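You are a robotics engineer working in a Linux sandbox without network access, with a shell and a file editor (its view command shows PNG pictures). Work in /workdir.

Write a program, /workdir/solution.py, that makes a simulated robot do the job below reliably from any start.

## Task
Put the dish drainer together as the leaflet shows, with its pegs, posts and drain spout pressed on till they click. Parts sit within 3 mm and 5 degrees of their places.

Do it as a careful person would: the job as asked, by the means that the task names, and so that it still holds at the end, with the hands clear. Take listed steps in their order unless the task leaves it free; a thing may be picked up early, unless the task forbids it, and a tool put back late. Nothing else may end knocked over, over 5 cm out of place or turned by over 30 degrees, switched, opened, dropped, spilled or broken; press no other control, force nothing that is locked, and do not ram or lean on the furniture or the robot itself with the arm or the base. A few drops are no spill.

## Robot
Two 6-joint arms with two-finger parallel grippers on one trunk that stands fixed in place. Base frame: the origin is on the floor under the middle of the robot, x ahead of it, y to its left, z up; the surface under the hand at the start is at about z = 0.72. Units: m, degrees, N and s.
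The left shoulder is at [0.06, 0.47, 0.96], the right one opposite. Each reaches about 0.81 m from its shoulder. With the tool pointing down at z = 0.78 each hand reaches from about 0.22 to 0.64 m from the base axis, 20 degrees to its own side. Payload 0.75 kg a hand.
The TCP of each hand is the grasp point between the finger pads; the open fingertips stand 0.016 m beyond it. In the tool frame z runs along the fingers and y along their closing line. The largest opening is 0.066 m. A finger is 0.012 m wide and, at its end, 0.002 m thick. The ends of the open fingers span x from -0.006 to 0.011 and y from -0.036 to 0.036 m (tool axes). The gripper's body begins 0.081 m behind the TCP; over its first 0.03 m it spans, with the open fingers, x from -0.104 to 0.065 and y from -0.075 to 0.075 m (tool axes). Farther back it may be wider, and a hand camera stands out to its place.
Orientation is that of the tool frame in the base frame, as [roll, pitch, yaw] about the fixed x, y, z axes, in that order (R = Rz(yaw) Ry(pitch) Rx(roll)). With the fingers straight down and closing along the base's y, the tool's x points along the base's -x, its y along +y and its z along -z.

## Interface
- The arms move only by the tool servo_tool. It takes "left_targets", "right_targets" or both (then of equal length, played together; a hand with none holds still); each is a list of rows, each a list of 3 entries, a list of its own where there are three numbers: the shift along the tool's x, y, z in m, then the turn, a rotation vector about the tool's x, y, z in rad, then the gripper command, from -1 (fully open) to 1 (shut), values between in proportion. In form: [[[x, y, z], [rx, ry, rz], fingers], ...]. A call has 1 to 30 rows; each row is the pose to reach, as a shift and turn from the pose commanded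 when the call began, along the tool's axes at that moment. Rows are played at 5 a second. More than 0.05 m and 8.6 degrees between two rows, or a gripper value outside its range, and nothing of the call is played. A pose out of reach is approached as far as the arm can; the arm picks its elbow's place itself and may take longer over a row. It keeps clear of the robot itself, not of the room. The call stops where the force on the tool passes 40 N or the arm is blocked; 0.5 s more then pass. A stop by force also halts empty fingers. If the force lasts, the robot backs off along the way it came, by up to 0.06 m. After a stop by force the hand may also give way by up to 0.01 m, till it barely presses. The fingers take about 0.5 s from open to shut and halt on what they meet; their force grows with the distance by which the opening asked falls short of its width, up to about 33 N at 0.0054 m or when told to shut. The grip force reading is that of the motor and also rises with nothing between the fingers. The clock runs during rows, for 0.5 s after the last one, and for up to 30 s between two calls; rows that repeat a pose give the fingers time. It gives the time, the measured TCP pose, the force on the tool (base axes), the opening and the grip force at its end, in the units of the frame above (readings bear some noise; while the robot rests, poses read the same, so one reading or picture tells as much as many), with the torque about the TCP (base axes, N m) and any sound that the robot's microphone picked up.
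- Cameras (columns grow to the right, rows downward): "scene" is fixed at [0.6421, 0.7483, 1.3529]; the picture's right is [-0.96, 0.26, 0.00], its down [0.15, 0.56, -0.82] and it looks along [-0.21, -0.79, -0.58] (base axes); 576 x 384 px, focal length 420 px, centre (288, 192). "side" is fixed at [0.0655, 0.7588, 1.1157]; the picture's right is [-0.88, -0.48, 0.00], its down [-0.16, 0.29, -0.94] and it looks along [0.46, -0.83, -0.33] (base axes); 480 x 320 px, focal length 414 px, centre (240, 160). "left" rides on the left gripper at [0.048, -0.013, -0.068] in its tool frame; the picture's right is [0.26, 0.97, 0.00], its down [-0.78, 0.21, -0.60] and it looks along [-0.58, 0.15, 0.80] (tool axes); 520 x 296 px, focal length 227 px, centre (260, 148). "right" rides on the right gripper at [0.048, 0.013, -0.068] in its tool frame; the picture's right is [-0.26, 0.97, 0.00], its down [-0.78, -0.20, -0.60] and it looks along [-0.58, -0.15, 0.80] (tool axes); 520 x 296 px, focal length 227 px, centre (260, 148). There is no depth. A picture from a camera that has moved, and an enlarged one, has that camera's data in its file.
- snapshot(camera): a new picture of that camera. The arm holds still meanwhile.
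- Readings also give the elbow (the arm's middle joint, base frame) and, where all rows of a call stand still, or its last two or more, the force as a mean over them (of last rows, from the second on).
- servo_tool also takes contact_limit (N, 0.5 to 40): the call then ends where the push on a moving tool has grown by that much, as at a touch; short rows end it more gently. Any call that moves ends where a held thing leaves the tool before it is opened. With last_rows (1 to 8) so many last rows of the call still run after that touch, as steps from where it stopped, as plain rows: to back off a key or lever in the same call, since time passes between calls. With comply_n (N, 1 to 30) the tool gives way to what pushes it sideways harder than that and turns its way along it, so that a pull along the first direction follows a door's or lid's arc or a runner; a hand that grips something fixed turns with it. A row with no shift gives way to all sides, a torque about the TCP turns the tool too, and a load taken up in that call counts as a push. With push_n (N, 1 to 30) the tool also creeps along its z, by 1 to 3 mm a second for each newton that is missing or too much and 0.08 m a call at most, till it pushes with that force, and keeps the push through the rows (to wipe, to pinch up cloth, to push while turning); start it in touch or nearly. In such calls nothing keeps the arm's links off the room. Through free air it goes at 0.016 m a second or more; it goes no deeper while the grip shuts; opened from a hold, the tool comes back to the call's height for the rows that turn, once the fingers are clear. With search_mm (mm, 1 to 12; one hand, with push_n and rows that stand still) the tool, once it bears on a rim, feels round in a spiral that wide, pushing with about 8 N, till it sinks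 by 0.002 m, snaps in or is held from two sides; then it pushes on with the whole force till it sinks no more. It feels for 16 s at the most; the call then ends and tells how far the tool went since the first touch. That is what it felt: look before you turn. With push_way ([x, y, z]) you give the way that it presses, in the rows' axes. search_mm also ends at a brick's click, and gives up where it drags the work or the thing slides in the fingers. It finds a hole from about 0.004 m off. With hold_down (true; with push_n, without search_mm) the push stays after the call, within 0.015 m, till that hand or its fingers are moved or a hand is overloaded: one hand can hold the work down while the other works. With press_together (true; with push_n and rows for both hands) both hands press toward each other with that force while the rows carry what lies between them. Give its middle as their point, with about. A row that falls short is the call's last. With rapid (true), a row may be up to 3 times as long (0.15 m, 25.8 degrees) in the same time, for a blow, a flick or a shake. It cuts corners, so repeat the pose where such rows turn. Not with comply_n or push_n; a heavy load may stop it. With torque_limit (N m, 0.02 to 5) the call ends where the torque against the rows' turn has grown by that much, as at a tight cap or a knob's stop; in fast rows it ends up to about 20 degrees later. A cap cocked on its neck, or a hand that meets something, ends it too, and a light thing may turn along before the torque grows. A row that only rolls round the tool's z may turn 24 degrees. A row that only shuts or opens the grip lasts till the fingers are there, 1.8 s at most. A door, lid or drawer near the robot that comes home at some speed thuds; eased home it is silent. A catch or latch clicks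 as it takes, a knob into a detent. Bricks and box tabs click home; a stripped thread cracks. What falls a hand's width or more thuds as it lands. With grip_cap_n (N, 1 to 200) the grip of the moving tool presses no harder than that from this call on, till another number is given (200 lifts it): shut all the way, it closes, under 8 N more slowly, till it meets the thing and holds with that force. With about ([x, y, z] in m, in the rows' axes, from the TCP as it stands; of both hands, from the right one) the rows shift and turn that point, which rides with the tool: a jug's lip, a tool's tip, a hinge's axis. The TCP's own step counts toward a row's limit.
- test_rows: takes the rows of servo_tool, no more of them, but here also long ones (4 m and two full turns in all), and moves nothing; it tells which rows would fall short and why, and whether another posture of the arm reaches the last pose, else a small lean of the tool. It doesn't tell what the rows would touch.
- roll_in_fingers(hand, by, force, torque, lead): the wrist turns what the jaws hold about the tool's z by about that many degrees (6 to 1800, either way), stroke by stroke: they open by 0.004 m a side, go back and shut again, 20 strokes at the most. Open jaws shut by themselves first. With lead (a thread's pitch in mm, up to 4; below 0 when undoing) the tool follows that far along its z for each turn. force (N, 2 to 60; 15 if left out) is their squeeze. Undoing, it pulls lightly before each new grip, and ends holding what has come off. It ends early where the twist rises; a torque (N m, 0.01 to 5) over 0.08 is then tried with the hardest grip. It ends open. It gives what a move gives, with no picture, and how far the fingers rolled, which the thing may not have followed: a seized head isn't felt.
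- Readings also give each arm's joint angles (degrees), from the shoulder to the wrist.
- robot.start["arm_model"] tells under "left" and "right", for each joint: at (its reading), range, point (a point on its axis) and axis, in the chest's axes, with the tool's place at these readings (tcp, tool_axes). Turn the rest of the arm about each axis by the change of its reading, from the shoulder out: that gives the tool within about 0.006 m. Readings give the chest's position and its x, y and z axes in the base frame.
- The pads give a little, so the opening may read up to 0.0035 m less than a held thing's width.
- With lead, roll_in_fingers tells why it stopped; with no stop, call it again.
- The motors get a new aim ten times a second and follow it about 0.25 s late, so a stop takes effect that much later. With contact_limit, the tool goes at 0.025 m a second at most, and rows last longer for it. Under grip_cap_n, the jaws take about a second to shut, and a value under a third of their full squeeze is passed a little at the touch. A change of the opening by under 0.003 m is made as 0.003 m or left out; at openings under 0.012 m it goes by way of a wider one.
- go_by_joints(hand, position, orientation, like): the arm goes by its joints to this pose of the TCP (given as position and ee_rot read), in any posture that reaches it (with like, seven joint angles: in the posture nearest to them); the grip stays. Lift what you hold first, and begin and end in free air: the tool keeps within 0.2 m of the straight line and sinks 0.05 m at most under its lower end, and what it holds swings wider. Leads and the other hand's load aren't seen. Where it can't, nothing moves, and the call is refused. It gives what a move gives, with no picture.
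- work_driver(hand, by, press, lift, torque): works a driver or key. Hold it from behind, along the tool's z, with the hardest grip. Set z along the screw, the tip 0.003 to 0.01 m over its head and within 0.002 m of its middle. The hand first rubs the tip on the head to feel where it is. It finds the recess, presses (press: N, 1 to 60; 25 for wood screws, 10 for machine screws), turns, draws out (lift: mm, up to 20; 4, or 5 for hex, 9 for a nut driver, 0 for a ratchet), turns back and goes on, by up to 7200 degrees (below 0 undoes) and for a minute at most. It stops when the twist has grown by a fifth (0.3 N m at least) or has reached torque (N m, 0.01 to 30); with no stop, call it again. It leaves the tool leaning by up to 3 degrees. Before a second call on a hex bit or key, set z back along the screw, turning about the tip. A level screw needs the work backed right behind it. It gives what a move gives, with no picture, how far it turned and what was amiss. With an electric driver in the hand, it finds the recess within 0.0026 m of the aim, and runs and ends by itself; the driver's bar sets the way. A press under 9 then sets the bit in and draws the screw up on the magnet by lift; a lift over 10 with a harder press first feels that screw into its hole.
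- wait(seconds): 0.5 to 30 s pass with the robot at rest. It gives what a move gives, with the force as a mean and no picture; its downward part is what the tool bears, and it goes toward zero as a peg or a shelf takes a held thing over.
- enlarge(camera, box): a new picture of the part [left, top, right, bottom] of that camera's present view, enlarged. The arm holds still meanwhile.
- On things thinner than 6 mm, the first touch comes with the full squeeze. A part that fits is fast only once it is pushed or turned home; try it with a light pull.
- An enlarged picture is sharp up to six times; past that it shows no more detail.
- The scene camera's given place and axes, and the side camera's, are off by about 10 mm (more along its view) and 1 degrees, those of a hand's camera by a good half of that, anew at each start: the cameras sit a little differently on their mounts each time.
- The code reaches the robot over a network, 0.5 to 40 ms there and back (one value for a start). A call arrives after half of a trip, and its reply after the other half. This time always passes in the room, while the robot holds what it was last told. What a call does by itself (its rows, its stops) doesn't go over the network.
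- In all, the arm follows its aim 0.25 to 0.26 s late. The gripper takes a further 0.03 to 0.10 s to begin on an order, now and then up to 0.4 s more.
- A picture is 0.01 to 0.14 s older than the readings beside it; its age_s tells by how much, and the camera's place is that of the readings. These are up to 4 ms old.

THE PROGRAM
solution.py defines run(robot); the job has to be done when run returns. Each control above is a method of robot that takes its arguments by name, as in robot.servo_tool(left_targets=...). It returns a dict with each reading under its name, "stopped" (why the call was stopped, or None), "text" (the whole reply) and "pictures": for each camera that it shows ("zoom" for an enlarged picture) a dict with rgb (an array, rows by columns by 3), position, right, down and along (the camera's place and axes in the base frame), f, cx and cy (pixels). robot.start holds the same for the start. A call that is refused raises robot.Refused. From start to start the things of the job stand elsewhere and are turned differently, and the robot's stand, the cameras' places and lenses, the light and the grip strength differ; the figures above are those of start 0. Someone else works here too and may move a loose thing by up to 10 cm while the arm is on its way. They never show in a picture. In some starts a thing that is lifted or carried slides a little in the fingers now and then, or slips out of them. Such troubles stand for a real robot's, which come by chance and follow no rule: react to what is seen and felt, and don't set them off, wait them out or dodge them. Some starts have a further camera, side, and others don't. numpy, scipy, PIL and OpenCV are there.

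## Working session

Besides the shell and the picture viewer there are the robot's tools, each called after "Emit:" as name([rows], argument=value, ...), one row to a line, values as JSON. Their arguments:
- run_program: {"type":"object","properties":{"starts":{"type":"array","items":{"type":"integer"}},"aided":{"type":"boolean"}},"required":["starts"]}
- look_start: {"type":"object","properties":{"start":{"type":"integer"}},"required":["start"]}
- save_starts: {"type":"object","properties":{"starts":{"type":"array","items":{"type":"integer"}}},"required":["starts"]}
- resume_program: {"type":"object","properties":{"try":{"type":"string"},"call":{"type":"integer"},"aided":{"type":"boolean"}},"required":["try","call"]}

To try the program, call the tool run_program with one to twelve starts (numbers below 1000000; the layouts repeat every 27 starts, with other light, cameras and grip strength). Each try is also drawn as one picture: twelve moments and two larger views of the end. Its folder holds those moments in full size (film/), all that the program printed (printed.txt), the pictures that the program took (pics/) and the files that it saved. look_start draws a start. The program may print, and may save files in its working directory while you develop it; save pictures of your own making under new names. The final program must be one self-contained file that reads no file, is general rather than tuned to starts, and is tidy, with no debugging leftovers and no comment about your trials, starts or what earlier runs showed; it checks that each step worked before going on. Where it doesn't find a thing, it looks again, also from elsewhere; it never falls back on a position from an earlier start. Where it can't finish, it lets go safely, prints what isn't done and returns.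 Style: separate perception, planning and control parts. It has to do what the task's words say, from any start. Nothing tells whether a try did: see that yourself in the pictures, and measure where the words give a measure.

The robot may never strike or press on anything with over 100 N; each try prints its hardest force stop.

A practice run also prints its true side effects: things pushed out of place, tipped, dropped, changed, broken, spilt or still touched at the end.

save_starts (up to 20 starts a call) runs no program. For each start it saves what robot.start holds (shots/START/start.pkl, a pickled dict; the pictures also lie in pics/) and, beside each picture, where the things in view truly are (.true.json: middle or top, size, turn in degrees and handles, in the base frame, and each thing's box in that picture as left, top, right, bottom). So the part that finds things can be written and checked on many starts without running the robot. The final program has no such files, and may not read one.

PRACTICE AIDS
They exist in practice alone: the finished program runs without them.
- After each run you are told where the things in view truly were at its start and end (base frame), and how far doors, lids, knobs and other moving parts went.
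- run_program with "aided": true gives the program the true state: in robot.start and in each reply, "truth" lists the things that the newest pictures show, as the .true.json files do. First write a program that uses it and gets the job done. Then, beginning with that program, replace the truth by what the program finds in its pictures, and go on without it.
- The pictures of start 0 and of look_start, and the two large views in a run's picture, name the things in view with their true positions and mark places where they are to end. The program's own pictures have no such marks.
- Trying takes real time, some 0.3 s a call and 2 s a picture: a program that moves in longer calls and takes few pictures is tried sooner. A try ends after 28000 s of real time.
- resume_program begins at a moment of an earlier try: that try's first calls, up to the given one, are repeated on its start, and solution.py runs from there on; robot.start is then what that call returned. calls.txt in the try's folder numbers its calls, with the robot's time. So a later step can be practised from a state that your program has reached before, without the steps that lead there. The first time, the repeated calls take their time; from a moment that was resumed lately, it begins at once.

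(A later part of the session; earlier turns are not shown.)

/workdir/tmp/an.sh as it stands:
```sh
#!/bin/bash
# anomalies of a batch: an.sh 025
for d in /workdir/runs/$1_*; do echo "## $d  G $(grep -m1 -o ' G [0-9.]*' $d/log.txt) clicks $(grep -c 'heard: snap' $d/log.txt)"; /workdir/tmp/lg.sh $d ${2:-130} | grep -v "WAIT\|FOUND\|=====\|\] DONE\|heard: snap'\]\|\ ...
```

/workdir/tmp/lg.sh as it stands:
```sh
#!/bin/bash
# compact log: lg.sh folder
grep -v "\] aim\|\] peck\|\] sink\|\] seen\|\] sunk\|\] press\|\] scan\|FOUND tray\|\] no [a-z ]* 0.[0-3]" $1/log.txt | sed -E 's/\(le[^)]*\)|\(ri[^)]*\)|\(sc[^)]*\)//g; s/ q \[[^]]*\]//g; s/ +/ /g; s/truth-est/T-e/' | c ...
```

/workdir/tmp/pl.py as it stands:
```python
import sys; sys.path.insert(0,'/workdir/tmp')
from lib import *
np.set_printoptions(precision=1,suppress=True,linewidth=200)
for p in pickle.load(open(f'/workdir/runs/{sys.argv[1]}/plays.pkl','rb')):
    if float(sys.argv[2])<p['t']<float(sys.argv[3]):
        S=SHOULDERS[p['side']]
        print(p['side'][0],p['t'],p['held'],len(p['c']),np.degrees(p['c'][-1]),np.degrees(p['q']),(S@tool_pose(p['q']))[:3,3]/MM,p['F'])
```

Emit:
run_program(starts=[244,450,273,565,591,613,642,652,677,709])

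```text
start 244: the program ran to its end; ended at 1587 s after 1856 calls; force stops 6, the hardest at 46 N; side effects: none; picture: runs/045_start244/film.png
truly, at the start (base frame, m): plate hoop middle [0.44, 0.43, 0.775], turned -90.0 degrees; plate hoop middle [0.44, 0.398, 0.775], turned -90.0 degrees; plate hoop middle [0.44, 0.366, 0.775], turned -90.0 degrees; plate hoop middle [0.44, 0.334, 0.775], turned -90.0 degrees; cutlery cup middle [0.443, 0.529, 0.757], turned -126.0 degrees; orange divider middle [0.3, 0.43, 0.774], turned -90.0 degrees; side rail middle [0.245, 0.116, 0.726], turned -90.0 degrees; side rail middle [0.528, -0.068, 0.726], turned 91.0 degrees; yellow tumbler peg middle [0.434, -0.168, 0.778], turned -90.0 degrees; yellow tumbler peg middle [0.434, -0.22, 0.778], turned -90.0 degrees; yellow tumbler peg middle [0.434, -0.272, 0.778], turned -90.0 degrees; white corner post middle [0.486, -0.142, 0.772], turned -90.0 degrees; white corner post middle [0.486, -0.194, 0.772], turned -90.0 degrees; white corner post middle [0.486, -0.246, 0.772], turned -90.0 degrees; white corner post middle [0.486, -0.298, 0.772], turned -90.0 degrees; grey drain spout middle [0.593, -0.156, 0.73], turned 37.0 degrees
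truly, at the end (base frame, m): plate hoop middle [0.39, 0.211, 0.783], turned -90.0 degrees; plate hoop middle [0.39, 0.179, 0.783], turned -90.0 degrees; plate hoop middle [0.39, 0.147, 0.783], turned -90.0 degrees; plate hoop middle [0.39, 0.115, 0.783], turned -90.0 degrees; cutlery cup middle [0.424, -0.009, 0.773], turned -90.0 degrees; orange divider middle [0.425, -0.009, 0.786], turned 90.0 degrees; side rail middle [0.301, 0.101, 0.831], turned -90.0 degrees; side rail middle [0.479, 0.1, 0.831], turned 90.0 degrees; yellow tumbler peg middle [0.43, 0.067, 0.791], turned -166.0 degrees; yellow tumbler peg middle [0.35, 0.067, 0.791], turned -150.0 degrees; yellow tumbler peg middle [0.35, -0.007, 0.791], turned -90.0 degrees; white corner post middle [0.481, 0.246, 0.798], turned -135.0 degrees; white corner post middle [0.301, 0.246, 0.798], turned -135.0 degrees; white corner post middle [0.48, -0.044, 0.798], turned 164.0 degrees; white corner post middle [0.3, -0.044, 0.798], turned -45.0 degrees; grey drain spout middle [0.344, -0.088, 0.743], turned 0.0 degrees

start 450: the program ran to its end; ended at 1450 s after 1827 calls; force stops 0; side effects: none; picture: runs/045_start450/film.png
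truly, at the start (base frame, m): plate hoop middle [0.54, 0.38, 0.775], turned -90.0 degrees; plate hoop middle [0.54, 0.348, 0.775], turned -90.0 degrees; plate hoop middle [0.54, 0.316, 0.775], turned -90.0 degrees; plate hoop middle [0.54, 0.284, 0.775], turned -90.0 degrees; cutlery cup middle [0.333, 0.289, 0.757], turned -173.0 degrees; orange divider middle [0.4, 0.38, 0.774], turned -90.0 degrees; side rail middle [0.318, 0.077, 0.726], turned -83.0 degrees; side rail middle [0.642, 0.081, 0.726], turned -89.0 degrees; yellow tumbler peg middle [0.534, -0.218, 0.778], turned -90.0 degrees; yellow tumbler peg middle [0.534, -0.27, 0.778], turned -90.0 degrees; yellow tumbler peg middle [0.534, -0.322, 0.778], turned -90.0 degrees; white corner post middle [0.586, -0.192, 0.772], turned -90.0 degrees; white corner post middle [0.586, -0.244, 0.772], turned -90.0 degrees; white corner post middle [0.586, -0.296, 0.772], turned -90.0 degrees; white corner post middle [0.586, -0.348, 0.772], turned -90.0 degrees; grey drain spout middle [0.679, -0.299, 0.73], turned -49.0 degrees
truly, at the end (base frame, m): plate hoop middle [0.491, 0.163, 0.783], turned -92.0 degrees; plate hoop middle [0.49, 0.132, 0.783], turned -92.0 degrees; plate hoop middle [0.49, 0.099, 0.783], turned 88.0 degrees; plate hoop middle [0.488, 0.068, 0.783], turned 88.0 degrees; cutlery cup middle [0.518, -0.057, 0.773], turned -92.0 degrees; orange divider middle [0.518, -0.057, 0.786], turned -92.0 degrees; side rail middle [0.579, 0.05, 0.831], turned -92.0 degrees; side rail middle [0.398, 0.056, 0.831], turned -92.0 degrees; yellow tumbler peg middle [0.527, 0.018, 0.791], turned -94.0 degrees; yellow tumbler peg middle [0.447, 0.021, 0.791], turned -106.0 degrees; yellow tumbler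 peg middle [0.445, -0.053, 0.791], turned 178.0 degrees; white corner post middle [0.583, 0.195, 0.798], turned -77.0 degrees; white corner post middle [0.403, 0.201, 0.798], turned -5.0 degrees; white corner post middle [0.573, -0.094, 0.798], turned -165.0 degrees; white corner post middle [0.393, -0.088, 0.798], turned -91.0 degrees; grey drain spout middle [0.437, -0.134, 0.743], turned -2.0 degrees

start 273: the program ran to its end; ended at 1480 s after 1879 calls; force stops 0; side effects: none; picture: runs/045_start273/film.png
truly, at the start (base frame, m): plate hoop middle [0.49, 0.33, 0.775], turned -90.0 degrees; plate hoop middle [0.49, 0.298, 0.775], turned -90.0 degrees; plate hoop middle [0.49, 0.266, 0.775], turned -90.0 degrees; plate hoop middle [0.49, 0.234, 0.775], turned -90.0 degrees; cutlery cup middle [0.59, 0.285, 0.757], turned -110.0 degrees; orange divider middle [0.35, 0.33, 0.774], turned -90.0 degrees; side rail middle [0.295, -0.047, 0.726], turned -94.0 degrees; side rail middle [0.597, -0.02, 0.726], turned -92.0 degrees; yellow tumbler peg middle [0.484, -0.268, 0.778], turned -90.0 degrees; yellow tumbler peg middle [0.484, -0.32, 0.778], turned -90.0 degrees; yellow tumbler peg middle [0.484, -0.372, 0.778], turned -90.0 degrees; white corner post middle [0.536, -0.242, 0.772], turned -90.0 degrees; white corner post middle [0.536, -0.294, 0.772], turned -90.0 degrees; white corner post middle [0.536, -0.346, 0.772], turned -90.0 degrees; white corner post middle [0.536, -0.398, 0.772], turned -90.0 degrees; grey drain spout middle [0.356, -0.36, 0.73], turned -108.0 degrees
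truly, at the end (base frame, m): plate hoop middle [0.44, 0.111, 0.783], turned 90.0 degrees; plate hoop middle [0.44, 0.079, 0.783], turned 90.0 degrees; plate hoop middle [0.441, 0.048, 0.783], turned 90.0 degrees; plate hoop middle [0.441, 0.016, 0.783], turned 90.0 degrees; cutlery cup middle [0.475, -0.108, 0.773], turned 90.0 degrees; orange divider middle [0.474, -0.108, 0.786], turned -90.0 degrees; side rail middle [0.531, 0.002, 0.831], turned -90.0 degrees; side rail middle [0.351, 0.001, 0.831], turned -90.0 degrees; yellow tumbler peg middle [0.481, -0.032, 0.791], turned -164.0 degrees; yellow tumbler peg middle [0.401, -0.033, 0.791], turned -120.0 degrees; yellow tumbler peg middle [0.401, -0.107, 0.791], turned -45.0 degrees; white corner post middle [0.531, 0.147, 0.798], turned -76.0 degrees; white corner post middle [0.351, 0.146, 0.798], turned -93.0 degrees; white corner post middle [0.531, -0.143, 0.798], turned -149.0 degrees; white corner post middle [0.351, -0.144, 0.798], turned -45.0 degrees; grey drain spout middle [0.397, -0.19, 0.742], turned -171.0 degrees

start 565: the program ran to its end; ended at 1477 s after 1862 calls; force stops 0; side effects: none; picture: runs/045_start565/film.png
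truly, at the start (base frame, m): plate hoop middle [0.44, 0.28, 0.775], turned -90.0 degrees; plate hoop middle [0.44, 0.248, 0.775], turned -90.0 degrees; plate hoop middle [0.44, 0.216, 0.775], turned -90.0 degrees; plate hoop middle [0.44, 0.184, 0.775], turned -90.0 degrees; cutlery cup middle [0.318, 0.182, 0.757], turned 69.0 degrees; orange divider middle [0.3, 0.28, 0.774], turned -90.0 degrees; side rail middle [0.228, 0.079, 0.726], turned 88.0 degrees; side rail middle [0.535, 0.001, 0.726], turned -91.0 degrees; yellow tumbler peg middle [0.434, -0.318, 0.778], turned -90.0 degrees; yellow tumbler peg middle [0.434, -0.37, 0.778], turned -90.0 degrees; yellow tumbler peg middle [0.434, -0.422, 0.778], turned -90.0 degrees; white corner post middle [0.486, -0.292, 0.772], turned -90.0 degrees; white corner post middle [0.486, -0.344, 0.772], turned -90.0 degrees; white corner post middle [0.486, -0.396, 0.772], turned -90.0 degrees; white corner post middle [0.486, -0.448, 0.772], turned -90.0 degrees; grey drain spout middle [0.365, -0.384, 0.73], turned -138.0 degrees
truly, at the end (base frame, m): plate hoop middle [0.39, 0.062, 0.783], turned 90.0 degrees; plate hoop middle [0.39, 0.029, 0.783], turned 90.0 degrees; plate hoop middle [0.39, -0.002, 0.783], turned -90.0 degrees; plate hoop middle [0.391, -0.035, 0.783], turned 90.0 degrees; cutlery cup middle [0.425, -0.159, 0.773], turned 90.0 degrees; orange divider middle [0.425, -0.158, 0.786], turned -90.0 degrees; side rail middle [0.3, -0.048, 0.831], turned 90.0 degrees; side rail middle [0.481, -0.048, 0.831], turned -90.0 degrees; yellow tumbler peg middle [0.43, -0.082, 0.791], turned -180.0 degrees; yellow tumbler peg middle [0.35, -0.083, 0.791], turned 91.0 degrees; yellow tumbler peg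 middle [0.351, -0.157, 0.791], turned 91.0 degrees; white corner post middle [0.48, 0.097, 0.798], turned -122.0 degrees; white corner post middle [0.3, 0.096, 0.798], turned -93.0 degrees; white corner post middle [0.481, -0.193, 0.798], turned 46.0 degrees; white corner post middle [0.301, -0.194, 0.798], turned -150.0 degrees; grey drain spout middle [0.346, -0.238, 0.743], turned -180.0 degrees

start 591: the program ran to its end; ended at 1552 s after 1875 calls; force stops 0; side effects: none; picture: runs/045_start591/film.png
truly, at the start (base frame, m): plate hoop middle [0.49, 0.33, 0.775], turned -90.0 degrees; plate hoop middle [0.49, 0.298, 0.775], turned -90.0 degrees; plate hoop middle [0.49, 0.266, 0.775], turned -90.0 degrees; plate hoop middle [0.49, 0.234, 0.775], turned -90.0 degrees; cutlery cup middle [0.617, 0.342, 0.757], turned -48.0 degrees; orange divider middle [0.35, 0.33, 0.774], turned -90.0 degrees; side rail middle [0.28, 0.067, 0.726], turned -87.0 degrees; side rail middle [0.589, -0.018, 0.726], turned -84.0 degrees; yellow tumbler peg middle [0.484, -0.268, 0.778], turned -90.0 degrees; yellow tumbler peg middle [0.484, -0.32, 0.778], turned -90.0 degrees; yellow tumbler peg middle [0.484, -0.372, 0.778], turned -90.0 degrees; white corner post middle [0.536, -0.242, 0.772], turned -90.0 degrees; white corner post middle [0.536, -0.294, 0.772], turned -90.0 degrees; white corner post middle [0.536, -0.346, 0.772], turned -90.0 degrees; white corner post middle [0.536, -0.398, 0.772], turned -90.0 degrees; grey drain spout middle [0.584, -0.35, 0.73], turned -180.0 degrees
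truly, at the end (base frame, m): plate hoop middle [0.44, 0.113, 0.783], turned -90.0 degrees; plate hoop middle [0.441, 0.081, 0.783], turned 90.0 degrees; plate hoop middle [0.441, 0.049, 0.783], turned 90.0 degrees; plate hoop middle [0.441, 0.017, 0.783], turned 90.0 degrees; cutlery cup middle [0.474, -0.106, 0.773], turned -90.0 degrees; orange divider middle [0.474, -0.106, 0.786], turned -90.0 degrees; side rail middle [0.531, 0.004, 0.831], turned -90.0 degrees; side rail middle [0.351, 0.003, 0.831], turned -90.0 degrees; yellow tumbler peg middle [0.481, -0.031, 0.791], turned -165.0 degrees; yellow tumbler peg middle [0.401, -0.031, 0.792], turned -165.0 degrees; yellow tumbler peg middle [0.401, -0.105, 0.791], turned 15.0 degrees; white corner post middle [0.531, 0.148, 0.798], turned -75.0 degrees; white corner post middle [0.351, 0.148, 0.798], turned -91.0 degrees; white corner post middle [0.531, -0.142, 0.798], turned 165.0 degrees; white corner post middle [0.351, -0.142, 0.798], turned 61.0 degrees; grey drain spout middle [0.396, -0.186, 0.743], turned -180.0 degrees

start 613: the program ran to its end; ended at 1427 s after 1803 calls; force stops 0; side effects: none; picture: runs/045_start613/film.png
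truly, at the start (base frame, m): plate hoop middle [0.49, 0.23, 0.775], turned -90.0 degrees; plate hoop middle [0.49, 0.198, 0.775], turned -90.0 degrees; plate hoop middle [0.49, 0.166, 0.775], turned -90.0 degrees; plate hoop middle [0.49, 0.134, 0.775], turned -90.0 degrees; cutlery cup middle [0.372, 0.124, 0.757], turned -88.0 degrees; orange divider middle [0.35, 0.23, 0.774], turned -90.0 degrees; side rail middle [0.275, -0.167, 0.726], turned -92.0 degrees; side rail middle [0.583, -0.119, 0.726], turned -92.0 degrees; yellow tumbler peg middle [0.484, -0.368, 0.778], turned -90.0 degrees; yellow tumbler peg middle [0.484, -0.42, 0.778], turned -90.0 degrees; yellow tumbler peg middle [0.484, -0.472, 0.778], turned -90.0 degrees; white corner post middle [0.536, -0.342, 0.772], turned -90.0 degrees; white corner post middle [0.536, -0.394, 0.772], turned -90.0 degrees; white corner post middle [0.536, -0.446, 0.772], turned -90.0 degrees; white corner post middle [0.536, -0.498, 0.772], turned -90.0 degrees; grey drain spout middle [0.414, -0.443, 0.73], turned 3.0 degrees
truly, at the end (base frame, m): plate hoop middle [0.441, -0.083, 0.783], turned -90.0 degrees; plate hoop middle [0.44, -0.051, 0.783], turned -90.0 degrees; plate hoop middle [0.441, -0.019, 0.783], turned -90.0 degrees; plate hoop middle [0.44, 0.015, 0.783], turned 90.0 degrees; cutlery cup middle [0.475, -0.207, 0.773], turned -90.0 degrees; orange divider middle [0.476, -0.207, 0.786], turned -90.0 degrees; side rail middle [0.53, -0.096, 0.831], turned 90.0 degrees; side rail middle [0.351, -0.097, 0.831], turned -90.0 degrees; yellow tumbler peg middle [0.481, -0.131, 0.791], turned -164.0 degrees; yellow tumbler peg middle [0.401, -0.131, 0.791], turned -180.0 degrees; yellow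 tumbler peg middle [0.401, -0.205, 0.791], turned -60.0 degrees; white corner post middle [0.53, 0.048, 0.798], turned -122.0 degrees; white corner post middle [0.351, 0.048, 0.798], turned -136.0 degrees; white corner post middle [0.531, -0.242, 0.798], turned -105.0 degrees; white corner post middle [0.351, -0.242, 0.798], turned -61.0 degrees; grey drain spout middle [0.396, -0.286, 0.743], turned -179.0 degrees

start 642: the program ran to its end; ended at 1559 s after 1937 calls; force stops 0; side effects: none; picture: runs/045_start642/film.png
truly, at the start (base frame, m): plate hoop middle [0.54, 0.38, 0.775], turned -90.0 degrees; plate hoop middle [0.54, 0.348, 0.775], turned -90.0 degrees; plate hoop middle [0.54, 0.316, 0.775], turned -90.0 degrees; plate hoop middle [0.54, 0.284, 0.775], turned -90.0 degrees; cutlery cup middle [0.414, 0.259, 0.757], turned -82.0 degrees; orange divider middle [0.4, 0.38, 0.774], turned -90.0 degrees; side rail middle [0.339, -0.045, 0.726], turned 89.0 degrees; side rail middle [0.631, 0.086, 0.726], turned -89.0 degrees; yellow tumbler peg middle [0.534, -0.218, 0.778], turned -90.0 degrees; yellow tumbler peg middle [0.534, -0.27, 0.778], turned -90.0 degrees; yellow tumbler peg middle [0.534, -0.322, 0.778], turned -90.0 degrees; white corner post middle [0.586, -0.192, 0.772], turned -90.0 degrees; white corner post middle [0.586, -0.244, 0.772], turned -90.0 degrees; white corner post middle [0.586, -0.296, 0.772], turned -90.0 degrees; white corner post middle [0.586, -0.348, 0.772], turned -90.0 degrees; grey drain spout middle [0.446, -0.161, 0.73], turned 19.0 degrees
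truly, at the end (base frame, m): plate hoop middle [0.49, 0.161, 0.783], turned -90.0 degrees; plate hoop middle [0.489, 0.129, 0.783], turned -90.0 degrees; plate hoop middle [0.489, 0.096, 0.783], turned 90.0 degrees; plate hoop middle [0.489, 0.064, 0.783], turned 90.0 degrees; cutlery cup middle [0.523, -0.06, 0.773], turned -90.0 degrees; orange divider middle [0.524, -0.059, 0.786], turned -90.0 degrees; side rail middle [0.58, 0.05, 0.831], turned 90.0 degrees; side rail middle [0.398, 0.052, 0.831], turned -90.0 degrees; yellow tumbler peg middle [0.529, 0.016, 0.791], turned -16.0 degrees; yellow tumbler peg middle [0.449, 0.017, 0.791], turned -106.0 degrees; yellow tumbler peg middle [0.449, -0.057, 0.791], turned 90.0 degrees; white corner post middle [0.58, 0.195, 0.798], turned 0.0 degrees; white corner post middle [0.578, -0.095, 0.798], turned -92.0 degrees; white corner post middle [0.4, 0.196, 0.798], turned -104.0 degrees; white corner post middle [0.398, -0.094, 0.798], turned -15.0 degrees; grey drain spout middle [0.443, -0.138, 0.743], turned 0.0 degrees

start 652: the program ran to its end; ended at 1403 s after 1716 calls; force stops 0; side effects: none; picture: runs/045_start652/film.png
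truly, at the start (base frame, m): plate hoop middle [0.49, 0.28, 0.775], turned -90.0 degrees; plate hoop middle [0.49, 0.248, 0.775], turned -90.0 degrees; plate hoop middle [0.49, 0.216, 0.775], turned -90.0 degrees; plate hoop middle [0.49, 0.184, 0.775], turned -90.0 degrees; cutlery cup middle [0.564, 0.377, 0.757], turned -40.0 degrees; orange divider middle [0.35, 0.28, 0.774], turned -90.0 degrees; side rail middle [0.277, -0.027, 0.726], turned -87.0 degrees; side rail middle [0.598, -0.122, 0.726], turned -83.0 degrees; yellow tumbler peg middle [0.484, -0.318, 0.778], turned -90.0 degrees; yellow tumbler peg middle [0.484, -0.37, 0.778], turned -90.0 degrees; yellow tumbler peg middle [0.484, -0.422, 0.778], turned -90.0 degrees; white corner post middle [0.536, -0.292, 0.772], turned -90.0 degrees; white corner post middle [0.536, -0.344, 0.772], turned -90.0 degrees; white corner post middle [0.536, -0.396, 0.772], turned -90.0 degrees; white corner post middle [0.536, -0.448, 0.772], turned -90.0 degrees; grey drain spout middle [0.377, -0.294, 0.73], turned -55.0 degrees
truly, at the end (base frame, m): plate hoop middle [0.441, -0.034, 0.783], turned -90.0 degrees; plate hoop middle [0.441, 0.062, 0.783], turned 90.0 degrees; plate hoop middle [0.441, 0.03, 0.783], turned 90.0 degrees; plate hoop middle [0.441, -0.003, 0.783], turned 90.0 degrees; cutlery cup middle [0.475, -0.158, 0.773], turned -90.0 degrees; orange divider middle [0.476, -0.158, 0.786], turned -90.0 degrees; side rail middle [0.531, -0.048, 0.831], turned -90.0 degrees; side rail middle [0.351, -0.047, 0.831], turned -90.0 degrees; yellow tumbler peg middle [0.481, -0.082, 0.791], turned -120.0 degrees; yellow tumbler peg middle [0.401, -0.082, 0.791], turned -90.0 degrees; yellow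 tumbler peg middle [0.401, -0.156, 0.791], turned -60.0 degrees; white corner post middle [0.531, 0.097, 0.798], turned -76.0 degrees; white corner post middle [0.351, 0.097, 0.798], turned -150.0 degrees; white corner post middle [0.531, -0.193, 0.798], turned -120.0 degrees; white corner post middle [0.351, -0.193, 0.798], turned -104.0 degrees; grey drain spout middle [0.396, -0.237, 0.743], turned -180.0 degrees

start 677: the program ran to its end; ended at 1592 s after 1953 calls; force stops 0; side effects: none; picture: runs/045_start677/film.png
truly, at the start (base frame, m): plate hoop middle [0.54, 0.28, 0.775], turned -90.0 degrees; plate hoop middle [0.54, 0.248, 0.775], turned -90.0 degrees; plate hoop middle [0.54, 0.216, 0.775], turned -90.0 degrees; plate hoop middle [0.54, 0.184, 0.775], turned -90.0 degrees; cutlery cup middle [0.44, 0.163, 0.757], turned 2.0 degrees; orange divider middle [0.4, 0.28, 0.774], turned -90.0 degrees; side rail middle [0.324, -0.107, 0.726], turned -93.0 degrees; side rail middle [0.655, 0.109, 0.726], turned -91.0 degrees; yellow tumbler peg middle [0.534, -0.318, 0.778], turned -90.0 degrees; yellow tumbler peg middle [0.534, -0.37, 0.778], turned -90.0 degrees; yellow tumbler peg middle [0.534, -0.422, 0.778], turned -90.0 degrees; white corner post middle [0.586, -0.292, 0.772], turned -90.0 degrees; white corner post middle [0.586, -0.344, 0.772], turned -90.0 degrees; white corner post middle [0.586, -0.396, 0.772], turned -90.0 degrees; white corner post middle [0.586, -0.448, 0.772], turned -90.0 degrees; grey drain spout middle [0.411, -0.327, 0.73], turned -149.0 degrees
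truly, at the end (base frame, m): plate hoop middle [0.489, -0.034, 0.783], turned -91.0 degrees; plate hoop middle [0.489, -0.002, 0.783], turned -91.0 degrees; plate hoop middle [0.489, 0.03, 0.783], turned -91.0 degrees; plate hoop middle [0.49, 0.061, 0.783], turned -91.0 degrees; cutlery cup middle [0.521, -0.159, 0.773], turned -91.0 degrees; orange divider middle [0.521, -0.159, 0.786], turned -91.0 degrees; side rail middle [0.579, -0.049, 0.831], turned 89.0 degrees; side rail middle [0.398, -0.047, 0.831], turned -91.0 degrees; yellow tumbler peg middle [0.528, -0.083, 0.791], turned -150.0 degrees; yellow tumbler peg middle [0.448, -0.082, 0.791], turned 179.0 degrees; yellow tumbler peg middle [0.447, -0.156, 0.791], turned 179.0 degrees; white corner post middle [0.58, 0.096, 0.798], turned -61.0 degrees; white corner post middle [0.4, 0.098, 0.798], turned -121.0 degrees; white corner post middle [0.576, -0.194, 0.798], turned -137.0 degrees; white corner post middle [0.396, -0.192, 0.798], turned -92.0 degrees; grey drain spout middle [0.441, -0.237, 0.743], turned 179.0 degrees

start 709: the program ran to its end; ended at 1513 s after 1862 calls; force stops 0; side effects: none; picture: runs/045_start709/film.png
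truly, at the start (base frame, m): plate hoop middle [0.54, 0.28, 0.775], turned -90.0 degrees; plate hoop middle [0.54, 0.248, 0.775], turned -90.0 degrees; plate hoop middle [0.54, 0.216, 0.775], turned -90.0 degrees; plate hoop middle [0.54, 0.184, 0.775], turned -90.0 degrees; cutlery cup middle [0.43, 0.166, 0.757], turned -76.0 degrees; orange divider middle [0.4, 0.28, 0.774], turned -90.0 degrees; side rail middle [0.334, 0.02, 0.726], turned -92.0 degrees; side rail middle [0.655, 0.166, 0.726], turned 101.0 degrees; yellow tumbler peg middle [0.534, -0.318, 0.778], turned -90.0 degrees; yellow tumbler peg middle [0.534, -0.37, 0.778], turned -90.0 degrees; yellow tumbler peg middle [0.534, -0.422, 0.778], turned -90.0 degrees; white corner post middle [0.586, -0.292, 0.772], turned -90.0 degrees; white corner post middle [0.586, -0.344, 0.772], turned -90.0 degrees; white corner post middle [0.586, -0.396, 0.772], turned -90.0 degrees; white corner post middle [0.586, -0.448, 0.772], turned -90.0 degrees; grey drain spout middle [0.441, -0.263, 0.73], turned -114.0 degrees
truly, at the end (base frame, m): plate hoop middle [0.49, -0.03, 0.783], turned -91.0 degrees; plate hoop middle [0.491, 0.002, 0.783], turned -91.0 degrees; plate hoop middle [0.491, 0.033, 0.783], turned -91.0 degrees; plate hoop middle [0.492, 0.065, 0.783], turned -91.0 degrees; cutlery cup middle [0.522, -0.154, 0.773], turned -91.0 degrees; orange divider middle [0.522, -0.154, 0.786], turned -91.0 degrees; side rail middle [0.58, -0.046, 0.831], turned -91.0 degrees; side rail middle [0.399, -0.042, 0.831], turned 89.0 degrees; yellow tumbler peg middle [0.529, -0.079, 0.791], turned -136.0 degrees; yellow tumbler peg middle [0.449, -0.077, 0.791], turned -91.0 degrees; yellow tumbler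 peg middle [0.448, -0.151, 0.791], turned 29.0 degrees; white corner post middle [0.402, 0.102, 0.798], turned -32.0 degrees; white corner post middle [0.577, -0.191, 0.798], turned 178.0 degrees; white corner post middle [0.397, -0.188, 0.798], turned -106.0 degrees; white corner post middle [0.582, 0.099, 0.798], turned -76.0 degrees; grey drain spout middle [0.442, -0.233, 0.743], turned -1.0 degrees
```

```bash
cd /workdir; tmp/an.sh 045 130 14 | cut -c1-140 | grep -v "follow hoop\|NOT YET hoop\|^real" | head -90
```

```text
## /workdir/runs/045_start244  G  G 32.8 clicks 8
[822s L136] NOT YET spout [-12.85 50.52 103.98] [59.45 -2.59 -1.47] 
[1284s L226] stoop 4.7 -> 1.4 G 1.1 w 25.3 F [-9. -5. 7.] sup -1.00 
 TEXT ['stops so far: 1, the hardest at 41 N', 'stopped in row 1 : the force on the tool passed its limit at 41 N (the readings ar
Trying again: stopped in row 1 : the force on the tool passed its limit at 41 N (the readings are from after the stop); the comman
 TEXT ['stops so far: 1, the hardest at 41 N']
 TEXT ['stops so far: 2, the hardest at 46 N', 'stopped in row 1 : the force on the tool passed its limit at 46 N (the readings ar
Trying again: stopped in row 1 : the force on the tool passed its limit at 46 N (the readings are from after the stop); the comman
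 TEXT ['stops so far: 2, the hardest at 46 N']
 TEXT ['stops so far: 3, the hardest at 46 N', 'stopped in row 1 : the force on the tool passed its limit at 40 N (the readings ar
Trying again: stopped in row 1 : the force on the tool passed its limit at 40 N (the readings are from after the stop); the comman
 TEXT ['stops so far: 3, the hardest at 46 N']
 TEXT ['stops so far: 4, the hardest at 46 N', 'stopped in row 1 : the force on the tool passed its limit at 43 N (the readings ar
## /workdir/runs/045_start273  G  G 29.9 clicks 9
 TEXT ['heard: pop']
 TEXT ['heard: pop']
[1305s L226] stoop 1.9 -> -0.2 G 0.5 w 24.7 F [-3. 6. 4.] sup 0.58 
[1382s L237] stoop 2.5 -> -0.2 G 0.1 w 25.2 F [-12. -4. 4.] sup -1.00 
The drainer is put together.
## /workdir/runs/045_start450  G  G 32.5 clicks 8
[299s L33] SLID hoop [-0.13 0.06 -0.08] [ 3.75 -0.04 -0.09] approach
Trying again: the peg has slid in the fingers
[869s L164] follow divider [0.47, 0.75] True
[869s L164] SLID divider [-0.08 0.21 2.94] [0.23 0.34 0. ] approach
[972s L181] follow tray [0.25, 0.68] True
[1312s L254] stoop 3.4 -> 0.2 G 0.1 w 24.6 F [-3. 4. 7.] sup -1.00 
[1370s L264] stoop 3.2 -> 1.3 G 0.1 w 24.8 F [-14. 3. 5.] sup -1.00 
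The drainer is put together.
## /workdir/runs/045_start565  G  G 23.8 clicks 8
[88s L2] no rail 0.45 0.44 16s
[186s L12] SLID hoop [-0.19 0.87 6.7 ] [1.21 1.53 0.04] approach
Trying again: the hoop has slid in the fingers
[807s L140] follow divider [0.4, 0.69] True
[807s L140] SLID divider [-0.05 0.17 5.24] [ 0. 0.21 -0.02] approach
[824s L143] follow divider [0.2, 0.51] True
[856s L148] SLID spout [-0.13 -0.05 -1.51] [-0.2 -4.89 0.01] lift
[1321s L251] stoop 2.4 -> -0.9 G 0.0 w 24.5 F [13. 9. -5.] sup -1.00 
[1326s L252] SLID rail [ 1.34 -0.09 6.97] [-0.24 0.29 0.1 ] lift
[1391s L261] stoop 1.0 -> 0.7 G 0.0 w 23.5 F [ 1. 2. 18.] sup -1.00 
[1397s L262] follow rail [0.34, 0.73] True
[1397s L262] SLID rail [1.01 2.33 1.18] [-19.86 6.89 1.86] lift
The drainer is put together.
## /workdir/runs/045_start591  G  G 30.4 clicks 8
[1403s L249] stoop 4.6 -> 1.6 G 0.9 w 25.4 F [ 1. -0. 7.] sup -1.00 
[1470s L259] stoop 3.5 -> 1.0 G 0.9 w 25.4 F [-14. -6. 8.] sup -1.00 
The drainer is put together.
## /workdir/runs/045_start613  G  G 32.9 clicks 8
[1283s L252] stoop 3.4 -> -0.2 G 0.1 w 24.8 F [-1. -2. 6.] sup -1.00 
[1348s L262] stoop 3.8 -> 0.6 G 0.0 w 25.1 F [2. 0. 4.] sup -1.00 
The drainer is put together.
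## /workdir/runs/045_start642  G  G 33.2 clicks 8
[849s L149] SLID divider [-0.34 -3.79 -1.71] [-1.01 -0.29 0.01] confirm
[856s L150] SLID divider [0.1 3.15 2.1 ] [ 0.96 -0.02 -0.01] hand_over
[1347s L242] follow rail [0.1, 0.1] False
Trying again: the rail isn't where it was
[1393s L246] stoop 3.0 -> 0.4 G 0.5 w 24.6 F [0. 2. 8.] sup -1.00 
[1463s L256] stoop 3.1 -> 0.9 G 1.8 w 24.5 F [-6. 2. 6.] sup -1.00 
The drainer is put together.
## /workdir/runs/045_start652  G  G 33.1 clicks 8
[803s L138] SLID divider [0.13 0.53 3.37] [ 2.26 0.15 -0.12] approach
[978s L170] SLID post [-0.43 -1.84 -0.66] [ 1.11 -0.83 -0.01] lift
[1254s L230] stoop 4.2 -> 1.1 G 0.4 w 25.0 F [ 0. -2. 10.] sup -1.00 
[1317s L240] stoop 3.6 -> 1.7 G 0.6 w 25.4 F [-4. -2. 6.] sup -1.00 
The drainer is put together.
## /workdir/runs/045_start677  G  G 33.4 clicks 8
[970s L168] follow spout [0.02, 0.01] False
Trying again: the spout isn't where it was
[1419s L257] stoop 3.2 -> 0.7 G 0.0 w 24.8 F [-2. -4. 4.] sup -1.00 
[1495s L269] stoop 1.6 -> 1.1 G 0.1 w 24.4 F [-11. 3. 6.] sup -1.00 
[1500s L270] SLID rail [-0.88 1.31 1.58] [-12.07 0.35 0.26] lift
The drainer is put together.
## /workdir/runs/045_start709  G  G 32.8 clicks 8
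[386s L54] SLID hoop [-0.45 -0.04 4.01] [-0.18 0.05 -0.22] lift
[788s L138] SLID divider [ 0.06 -0.26 3.5 ] [ 0.51 -0.15 0.17] approach
[983s L169] SLID post [-0.27 -0.56 -2.56] [ 0.15 0.04 -0.15] confirm
[990s L170] SLID post [0.2 0.74 2.54] [-0.27 -0.4 0.01] hand_over
[1287s L239] stoop 4.1 -> 1.2 G 0.0 w 24.7 F [1. 0. 6.] sup -1.00 
[1358s L249] stoop 3.8 -> 0.9 G 0.1 w 24.5 F [-4. 2. 4.] sup -1.00 
[1381s L252] follow rail [0.26, 0.77] True
[1381s L252] SLID rail [0.5 0.01 0.67] [ 3.66 6.33 -0.26] approach
The drainer is put together.
```

```bash
cd /workdir; awk '/===== spout/{p=1} /===== post/{p=0} p' runs/045_start273/log.txt | cut -c1-200; awk '/===== rail/{p=1} p' runs/045_start244/log.txt | grep -v -E "sink|aim|peck|seen|sunk|Trying" | cut -c1-160
```

```text
[908s L142] ===== spout 1 r tilt 7 roll -0 q [24, 27, 125, -11, 33, -41] at [2, 0, 30] -> r tilt 32 roll -30 q [55, 36, 110, -56, 38, 10]
[941s L145] WAIT
[942s L145] WAIT
[943s L145] WAIT
[948s L148] aim G 30.3 w 15.9 F [-2. -4.  4.] off [-0.26  0.72 18.5 ] [-0.01  0.19 -0.11] sup 0.68 
[948s L148] aim G 30.5 w 15.9 F [-2. -6.  1.] off [ 0.4  -1.47 16.1 ] [-0.36  0.14  0.1 ] sup 0.68 
[949s L148] aim G 29.8 w 15.9 F [ 0. -1.  2.] off [ 0.46 -1.06 15.59] [-0.41  0.08  0.11] sup 0.68 
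[950s L148] aim G 30.3 w 15.9 F [1. 1. 2.] off [-0.15 -0.43 14.87] [-0.09 -0.22  0.09] sup 0.68 
[950s L148] peck G 29.8 w 15.9 F [-3. -5.  3.] off [-0.11  0.77 12.98] [ 0.19 -0.04 -0.17] sup 0.68 
[951s L148] peck G 30.2 w 15.9 F [-3. -4.  5.] off [-0.37  0.26 12.21] [ 0.11  0.17 -0.08] sup 0.68 
[952s L148] peck G 30.1 w 15.9 F [-3. -6.  3.] off [-0.37  0.24  9.32] [-0.29  0.27 -0.05] sup 0.68 
[952s L149] seen G 30.1 w 15.9 F [-3. -6.  3.] off [-0.69  0.29  9.47] [ 0.06  0.63 -0.02] sup 0.63 
[953s L149] sink 0 G 30.1 w 15.9 F [ 2.  2. -3.] off [-0.68  0.53  6.89] [-0.08 -0.01 -0.05] sup 0.63 
[954s L149] sink 0 G 29.9 w 15.9 F [-3. -4.  3.] off [-0.08  0.21  4.65] [-0.08 -0.23  0.05] sup 0.63 
[955s L149] sink 0 G 29.8 w 15.9 F [-3. -6.  3.] off [-0.6   0.57  3.48] [-0.12 -0.12  0.05] sup 0.63 
[955s L149] sink 0 G 29.7 w 15.9 F [-3. -5.  2.] off [-0.73  0.4   1.76] [-0.09 -0.11  0.01] sup 0.63 
[956s L149] sink 2 G 29.7 w 15.9 F [-3. -5.  1.] off [-0.68  0.39  1.77] [-0.07 -0.03 -0.06] sup 0.63 
[957s L149] sink 4 G 29.9 w 15.9 F [-1. -6.  3.] off [-0.72 -0.19  1.62] [0.01 0.29 0.02] sup 0.63 
[958s L149] sink 6 G 30.4 w 15.9 F [-1. -6. -2.] off [-0.66  0.09  1.52] [-0.09  0.31 -0.07] sup 0.63 
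[958s L150] sunk G 30.4 w 15.9 F [-1. -6. -2.] off [0.07 0.19 1.6 ] [-0.18 -0.77 -0.19] sup 0.69 
[974s L152] follow spout [0.66, 0.7] True
[974s L152] press 8.5 0.1 [0.1 3.6 5.5] G 30.1 w 15.9 F [ 2. -4. -4.] off [2.   0.33 2.02] [ 0.08 -2.08 -0.17] sup 0.70 
[976s L153] press 12.0 0.2 [-1.8  9.6  3.8] G 29.7 w 15.9 F [ -7. -18.   6.] off [ 1.57 -0.17  1.38] [ 0.3  -1.39 -0.02] sup 0.70 
[978s L154] press 15.5 0.4 [-4.1 13.3  3.6] G 29.6 w 15.9 F [ -8. -22.   7.] off [ 1.72 -0.09  1.44] [-0.06 -1.52  0.03] sup 0.72 
[980s L155] press 19.0 0.9 [-2.9 14.6  5.5] G 29.7 w 15.9 F [ -8. -25.   6.] off [1.27 0.13 1.09] [ 0.37 -1.88  0.2 ] sup 0.70 
   TEXT ['heard: snap']
[982s L156] press 22.5 3.0 [-1.9 16.9  6.8] G 30.6 w 15.9 F [ -8. -28.   5.] off [ 1.23  0.42 -0.29] [ 0.14 -1.64 -0.28] sup 0.73 
   TEXT ['heard: pop']
   TEXT ['heard: snap']
   TEXT ['heard: pop']
[1000s L158] DONE spout [-0.34 -0.47  2.46] [-1.69 -1.9   0.24] 
[1258s L224] ===== rail 2 r tilt 40 roll 0 q [28, 57, 70, 52, 44, 78] at [-26, 0, 13] -> r tilt 40 roll 0 q [45, 60, 43, 34, 50, 117]
[1284s L226] stoop 4.7 -> 1.4 G 1.1 w 25.3 F [-9. -5.  7.] sup -1.00 
[1325s L233] DONE rail [-0.27  0.56  0.27] [-0.92 -0.04 -0.01] 
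[1325s L235] follow divider [0.58, 0.62] True
[1325s L235] ===== rail 10 l tilt 33 roll -15 q [-24, 27, 139, -67, 37, 129] at [-151, 2, 14] -> l tilt 33 roll -15 q [-22, 12, 128, -42, 53, 97]
   TEXT ['stops so far: 1, the hardest at 41 N', 'stopped in row 1 (left hand): the force on the tool passed its limit at 41 N (the readings are from after the 
   TEXT ['stops so far: 1, the hardest at 41 N']
[1357s L239] ===== rail 10 l tilt 33 roll -15 q [-24, 27, 140, -67, 37, 129] at [-151, 2, 14] -> l tilt 33 roll -15 q [-22, 12, 128, -42, 53, 97]
   TEXT ['stops so far: 2, the hardest at 46 N', 'stopped in row 1 (left hand): the force on the tool passed its limit at 46 N (the readings are from after the 
   TEXT ['stops so far: 2, the hardest at 46 N']
[1378s L244] ===== rail 10 l tilt 33 roll -15 q [-24, 27, 140, -67, 37, 129] at [-151, 2, 14] -> l tilt 33 roll -15 q [-22, 12, 128, -42, 53, 97]
   TEXT ['stops so far: 3, the hardest at 46 N', 'stopped in row 1 (left hand): the force on the tool passed its limit at 40 N (the readings are from after the 
   TEXT ['stops so far: 3, the hardest at 46 N']
[1400s L247] ===== rail 10 l tilt 33 roll -15 q [-24, 27, 139, -67, 37, 129] at [-151, 2, 14] -> l tilt 33 roll -15 q [-22, 12, 128, -42, 53, 97]
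   TEXT ['stops so far: 4, the hardest at 46 N', 'stopped in row 1 (left hand): the force on the tool passed its limit at 43 N (the readings are from after the 
   TEXT ['stops so far: 4, the hardest at 46 N']
[1423s L251] ===== rail 10 l tilt 33 roll -15 q [-24, 27, 139, -67, 37, 129] at [-151, 2, 14] -> l tilt 33 roll -15 q [-22, 12, 128, -42, 53, 97]
   TEXT ['stops so far: 5, the hardest at 46 N', 'stopped in row 1 (left hand): the force on the tool passed its limit at 43 N (the readings are from after the 
   TEXT ['stops so far: 5, the hardest at 46 N']
[1448s L254] WAIT
[1448s L256] ===== rail 10 l tilt 33 roll -15 q [-24, 27, 139, -67, 37, 129] at [-151, 2, 14] -> l tilt 33 roll -15 q [-22, 12, 127, -42, 53, 97]
   TEXT ['stops so far: 6, the hardest at 46 N', 'stopped in row 1 (left hand): the force on the tool passed its limit at 40 N (the readings are from after the 
   TEXT ['stops so far: 6, the hardest at 46 N']
[1471s L260] ===== rail 10 l tilt 33 roll -15 q [-24, 27, 139, -67, 37, 129] at [-151, 2, 14] -> l tilt 33 roll -15 q [-22, 12, 127, -42, 53, 97]
[1486s L262] follow rail [0.8, 0.83] True
[1495s L262] stoop 1.5 -> 1.5 G 0.0 w 22.7 F [-7. 15. 34.] sup -1.00 
[1501s L263] SLID rail [-0.26 -1.83 -3.34] [15.99  0.09 -0.06] lift
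[1534s L269] DONE rail [0.4  0.37 0.46] [-1.13 -0.03  0.02] 
[1568s L285] WAIT
The drainer is put together.
real 2481.0729098320007
```

```bash
cd /workdir; python3 tmp/pl.py 045_start244 1338 1352 | cut -c1-170; echo;  python3 tmp/pl.py 045_start244 1486 1499 | cut -c1-170; echo; python3 tmp/pl.py 045_start273 968 1001 | cut -c1-170; grep -l "pop" runs/*/log.txt; grep -h -o "heard: [^']*" runs/0[2-4]*/log.txt | sort | uniq -c
```

```text
l 1347.0 None 50 [-19.7  20.6 140.  -56.5  40.4 121. ] [-19.7  20.6 140.1 -56.5  40.2 121.1] [252.7 286.8 769. ] [ 0.1 -0.5  2.5]
l 1348.6 None 3 [-21.5  22.7 139.8 -60.3  39.2 123.6] [-21.4  22.8 140.1 -59.6  39.  122.7] [247.8 280.2 759.4] [-3.1  1.7  3. ]
l 1349.3 None 1 [-21.   21.4 139.6 -60.5  39.4 123.9] [-21.3  22.3 140.  -59.6  39.2 123.2] [249.8 279.2 762. ] [-2.4  0.  -4.6]
l 1351.0 None 5 [-24.1  27.  139.2 -67.5  37.1 129.4] [-23.3  26.6 140.  -66.9  37.  129.4] [244.  270.1 743.7] [-4.   9.7 18.3]
l 1351.7 None 1 [-24.3  27.2 138.9 -67.5  37.1 128.9] [-23.1  26.7 140.  -67.1  37.3 129.3] [244.1 270.1 743.8] [-5.7 11.5 21.1]


l 968.7 None 1 [-49.6  28.8 108.7  26.8  32.2 103. ] [-49.8  29.2 109.   27.1  31.9 102.6] [381.4 164.2 780. ] [-0.6 -1.5  1.6]
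l 970.2 None 5 [-48.7  32.5 107.3  28.4  29.8 102. ] [-49.   32.9 108.2  28.4  29.7 102.1] [385.7 167.4 756. ] [-3.8  2.9  2.4]
l 971.0 None 1 [-48.6  32.2 107.   28.3  30.  101.9] [-48.9  32.9 107.8  28.2  29.9 102.1] [387.7 166.1 757.4] [-3.2  3.7  0.5]
l 971.7 None 1 [-48.9  32.1 107.   28.4  29.9 101.9] [-48.9  33.  107.7  28.   30.  102.1] [387.8 165.9 757.6] [-3.4  4.  -0.7]
l 972.8 None 3 [-48.9  32.  107.2  28.2  30.  102. ] [-48.9  33.  107.7  27.9  30.  102.2] [387.9 165.6 757.7] [0.9 0.  0.4]
l 973.6 None 1 [-49.7  32.4 107.2  27.6  29.6 102.1] [-48.9  32.9 107.7  27.9  30.  102.2] [387.8 165.6 757.7] [0.7 2.3 4.2]
r 974.3 spout 1 [ 56.4  34.6 108.  -55.7  38.8   9.4] [ 54.8  36.6 108.6 -55.   39.8   9. ] [ 390.8 -183.1  751.4] [ 1.6 -3.5 -4.4]
l 975.2 None 1 [-50.5  32.5 106.7  27.5  29.2 102.1] [-48.9  32.9 107.7  27.9  30.  102.2] [387.8 165.6 757.7] [-2.6  9.6  5.3]
r 976.3 spout 1 [ 57.7  36.8 105.3 -54.5  41.2   8.3] [ 55.2  37.4 107.2 -54.   42.1   8.3] [ 391.4 -182.5  751.4] [ -6.6 -17.9   6.2]
l 977.2 None 1 [-51.1  32.4 106.4  27.4  28.8 102.2] [-48.9  32.9 107.7  27.9  30.  102.1] [387.8 165.7 757.7] [-4.6 15.   4.1]
r 977.9 spout 1 [ 58.7  37.2 104.1 -53.8  42.1   8. ] [ 55.5  37.9 106.3 -53.3  43.4   8.1] [ 391.6 -182.2  751.2] [ -7.8 -21.5   7. ]
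l 978.8 None 1 [-51.6  32.  106.3  27.2  28.4 102.3] [-48.9  33.  107.6  27.9  30.1 102.2] [387.8 165.6 757.7] [-3.2 13.8  4.3]
r 979.5 spout 1 [ 59.6  37.6 102.8 -53.2  43.2   7.4] [ 55.7  38.5 105.3 -52.8  44.7   7.8] [ 392.4 -181.2  750.6] [ -7.6 -24.9   5.9]
l 980.5 None 1 [-52.3  31.9 106.1  27.1  28.  102.1] [-48.8  33.  107.6  27.7  30.1 102.3] [387.8 165.6 757.7] [-1.1 16.3  7.2]
r 981.6 spout 1 [ 60.5  38.3 101.  -52.2  44.7   6.9] [ 56.   39.3 103.6 -51.1  46.3   6.4] [ 392.5 -178.2  750.3] [ -7.9 -28.    4.7]
l 982.5 None 1 [-51.5  32.4 106.4  27.4  28.7 102.1] [-48.8  33.  107.6  27.5  30.  102.6] [387.9 165.6 757.6] [-1.9 12.2  8.3]
r 983.3 spout 1 [ 59.8  39.2 100.2 -51.2  46.6   6.3] [ 56.2  39.8 102.6 -50.2  47.8   4.6] [ 392.6 -177.9  750.8] [-11.4 -31.9  10.7]
l 984.0 None 1 [-50.5  32.4 107.   27.6  29.3 102. ] [-48.8  33.  107.6  27.5  30.  102.6] [388.  165.8 757.6] [0.4 5.9 6.4]
r 984.9 spout 1 [ 58.7  39.4 100.7 -51.1  47.2   6.6] [ 56.3  39.9 102.4 -50.5  48.3   4.9] [ 393.1 -177.9  751.4] [ -5.9 -18.6   8.4]
l 985.6 None 1 [-49.4  32.5 107.4  27.8  29.9 102. ] [-48.8  33.  107.7  27.9  30.1 102. ] [388.2 166.2 757.5] [ 1.  -0.2  6.4]
r 986.3 spout 1 [ 57.6  39.6 101.2 -51.   47.9   6.6] [ 56.3  39.9 102.4 -50.6  48.3   5.1] [ 393.2 -177.7  751.4] [ -6.6 -15.4   7.6]
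l 987.1 None 1 [-49.1  32.2 107.   28.   30.  102.3] [-48.8  33.  107.7  28.1  30.  102.1] [388.4 166.4 757.7] [-0.6  1.5  0.2]
r 987.8 spout 1 [ 56.5  39.8 101.6 -50.7  48.5   6.5] [ 56.3  40.1 102.3 -50.6  48.8   6.2] [ 393.2 -179.3  750.7] [-4.  -5.9  5.8]
l 988.9 None 3 [-48.8  32.  107.2  28.3  30.  102. ] [-48.8  32.9 107.7  28.1  29.9 102.1] [388.7 165.7 757.9] [ 0.9 -0.4  1.2]
l 990.8 None 7 [-50.3  25.8 109.2  25.4  33.6 104.3] [-50.   27.6 109.   25.4  33.8 104.2] [378.6 164.5 790.6] [ 4.4 -5.1 -3.4]
r 992.0 spout 1 [ 56.   38.9 102.4 -51.   48.2   6.6] [ 56.3  40.2 102.2 -50.6  48.9   6.2] [ 393.2 -179.4  750.7] [0.8 3.  2.1]
r 993.1 spout 3 [ 56.   38.9 102.4 -51.   48.2   6.6] [ 56.   39.9 102.3 -50.7  48.4   6.3] [ 395.2 -179.8  751.7] [ 1.5  2.6 -0.7]
r 994.3 spout 3 [ 56.   38.9 102.4 -51.   48.2   6.6] [ 56.   39.9 102.6 -51.1  48.    6.5] [ 395.3 -179.6  751.5] [3.  4.2 0. ]
r 995.4 None 3 [ 56.   38.9 102.3 -51.3  48.    6.6] [ 55.8  39.8 102.6 -51.   48.3   6.5] [ 396.2 -181.1  752.5] [-1.1 -2.9  2.1]
r 997.3 None 7 [ 58.8  34.  103.  -47.8  52.    4.5] [ 58.5  35.8 103.2 -47.8  51.8   4.5] [ 379.8 -171.1  779.5] [ 3.5  4.3 -5. ]
l 998.5 None 3 [-50.1  26.4 108.8  25.4  33.8 104.2] [-50.1  27.5 109.1  25.2  33.9 104.3] [377.5 164.4 791.2] [ 1.1 -1.4 -0.1]
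r 999.6 None 3 [ 58.5  34.6 102.9 -47.8  52.    4.5] [ 58.5  35.7 103.2 -47.7  51.7   4.4] [ 379.5 -170.5  780. ] [ 1.8  3.6 -2. ]
runs/045_start273/log.txt
      2 heard: pop
    349 heard: snap
      1 heard: thud
```

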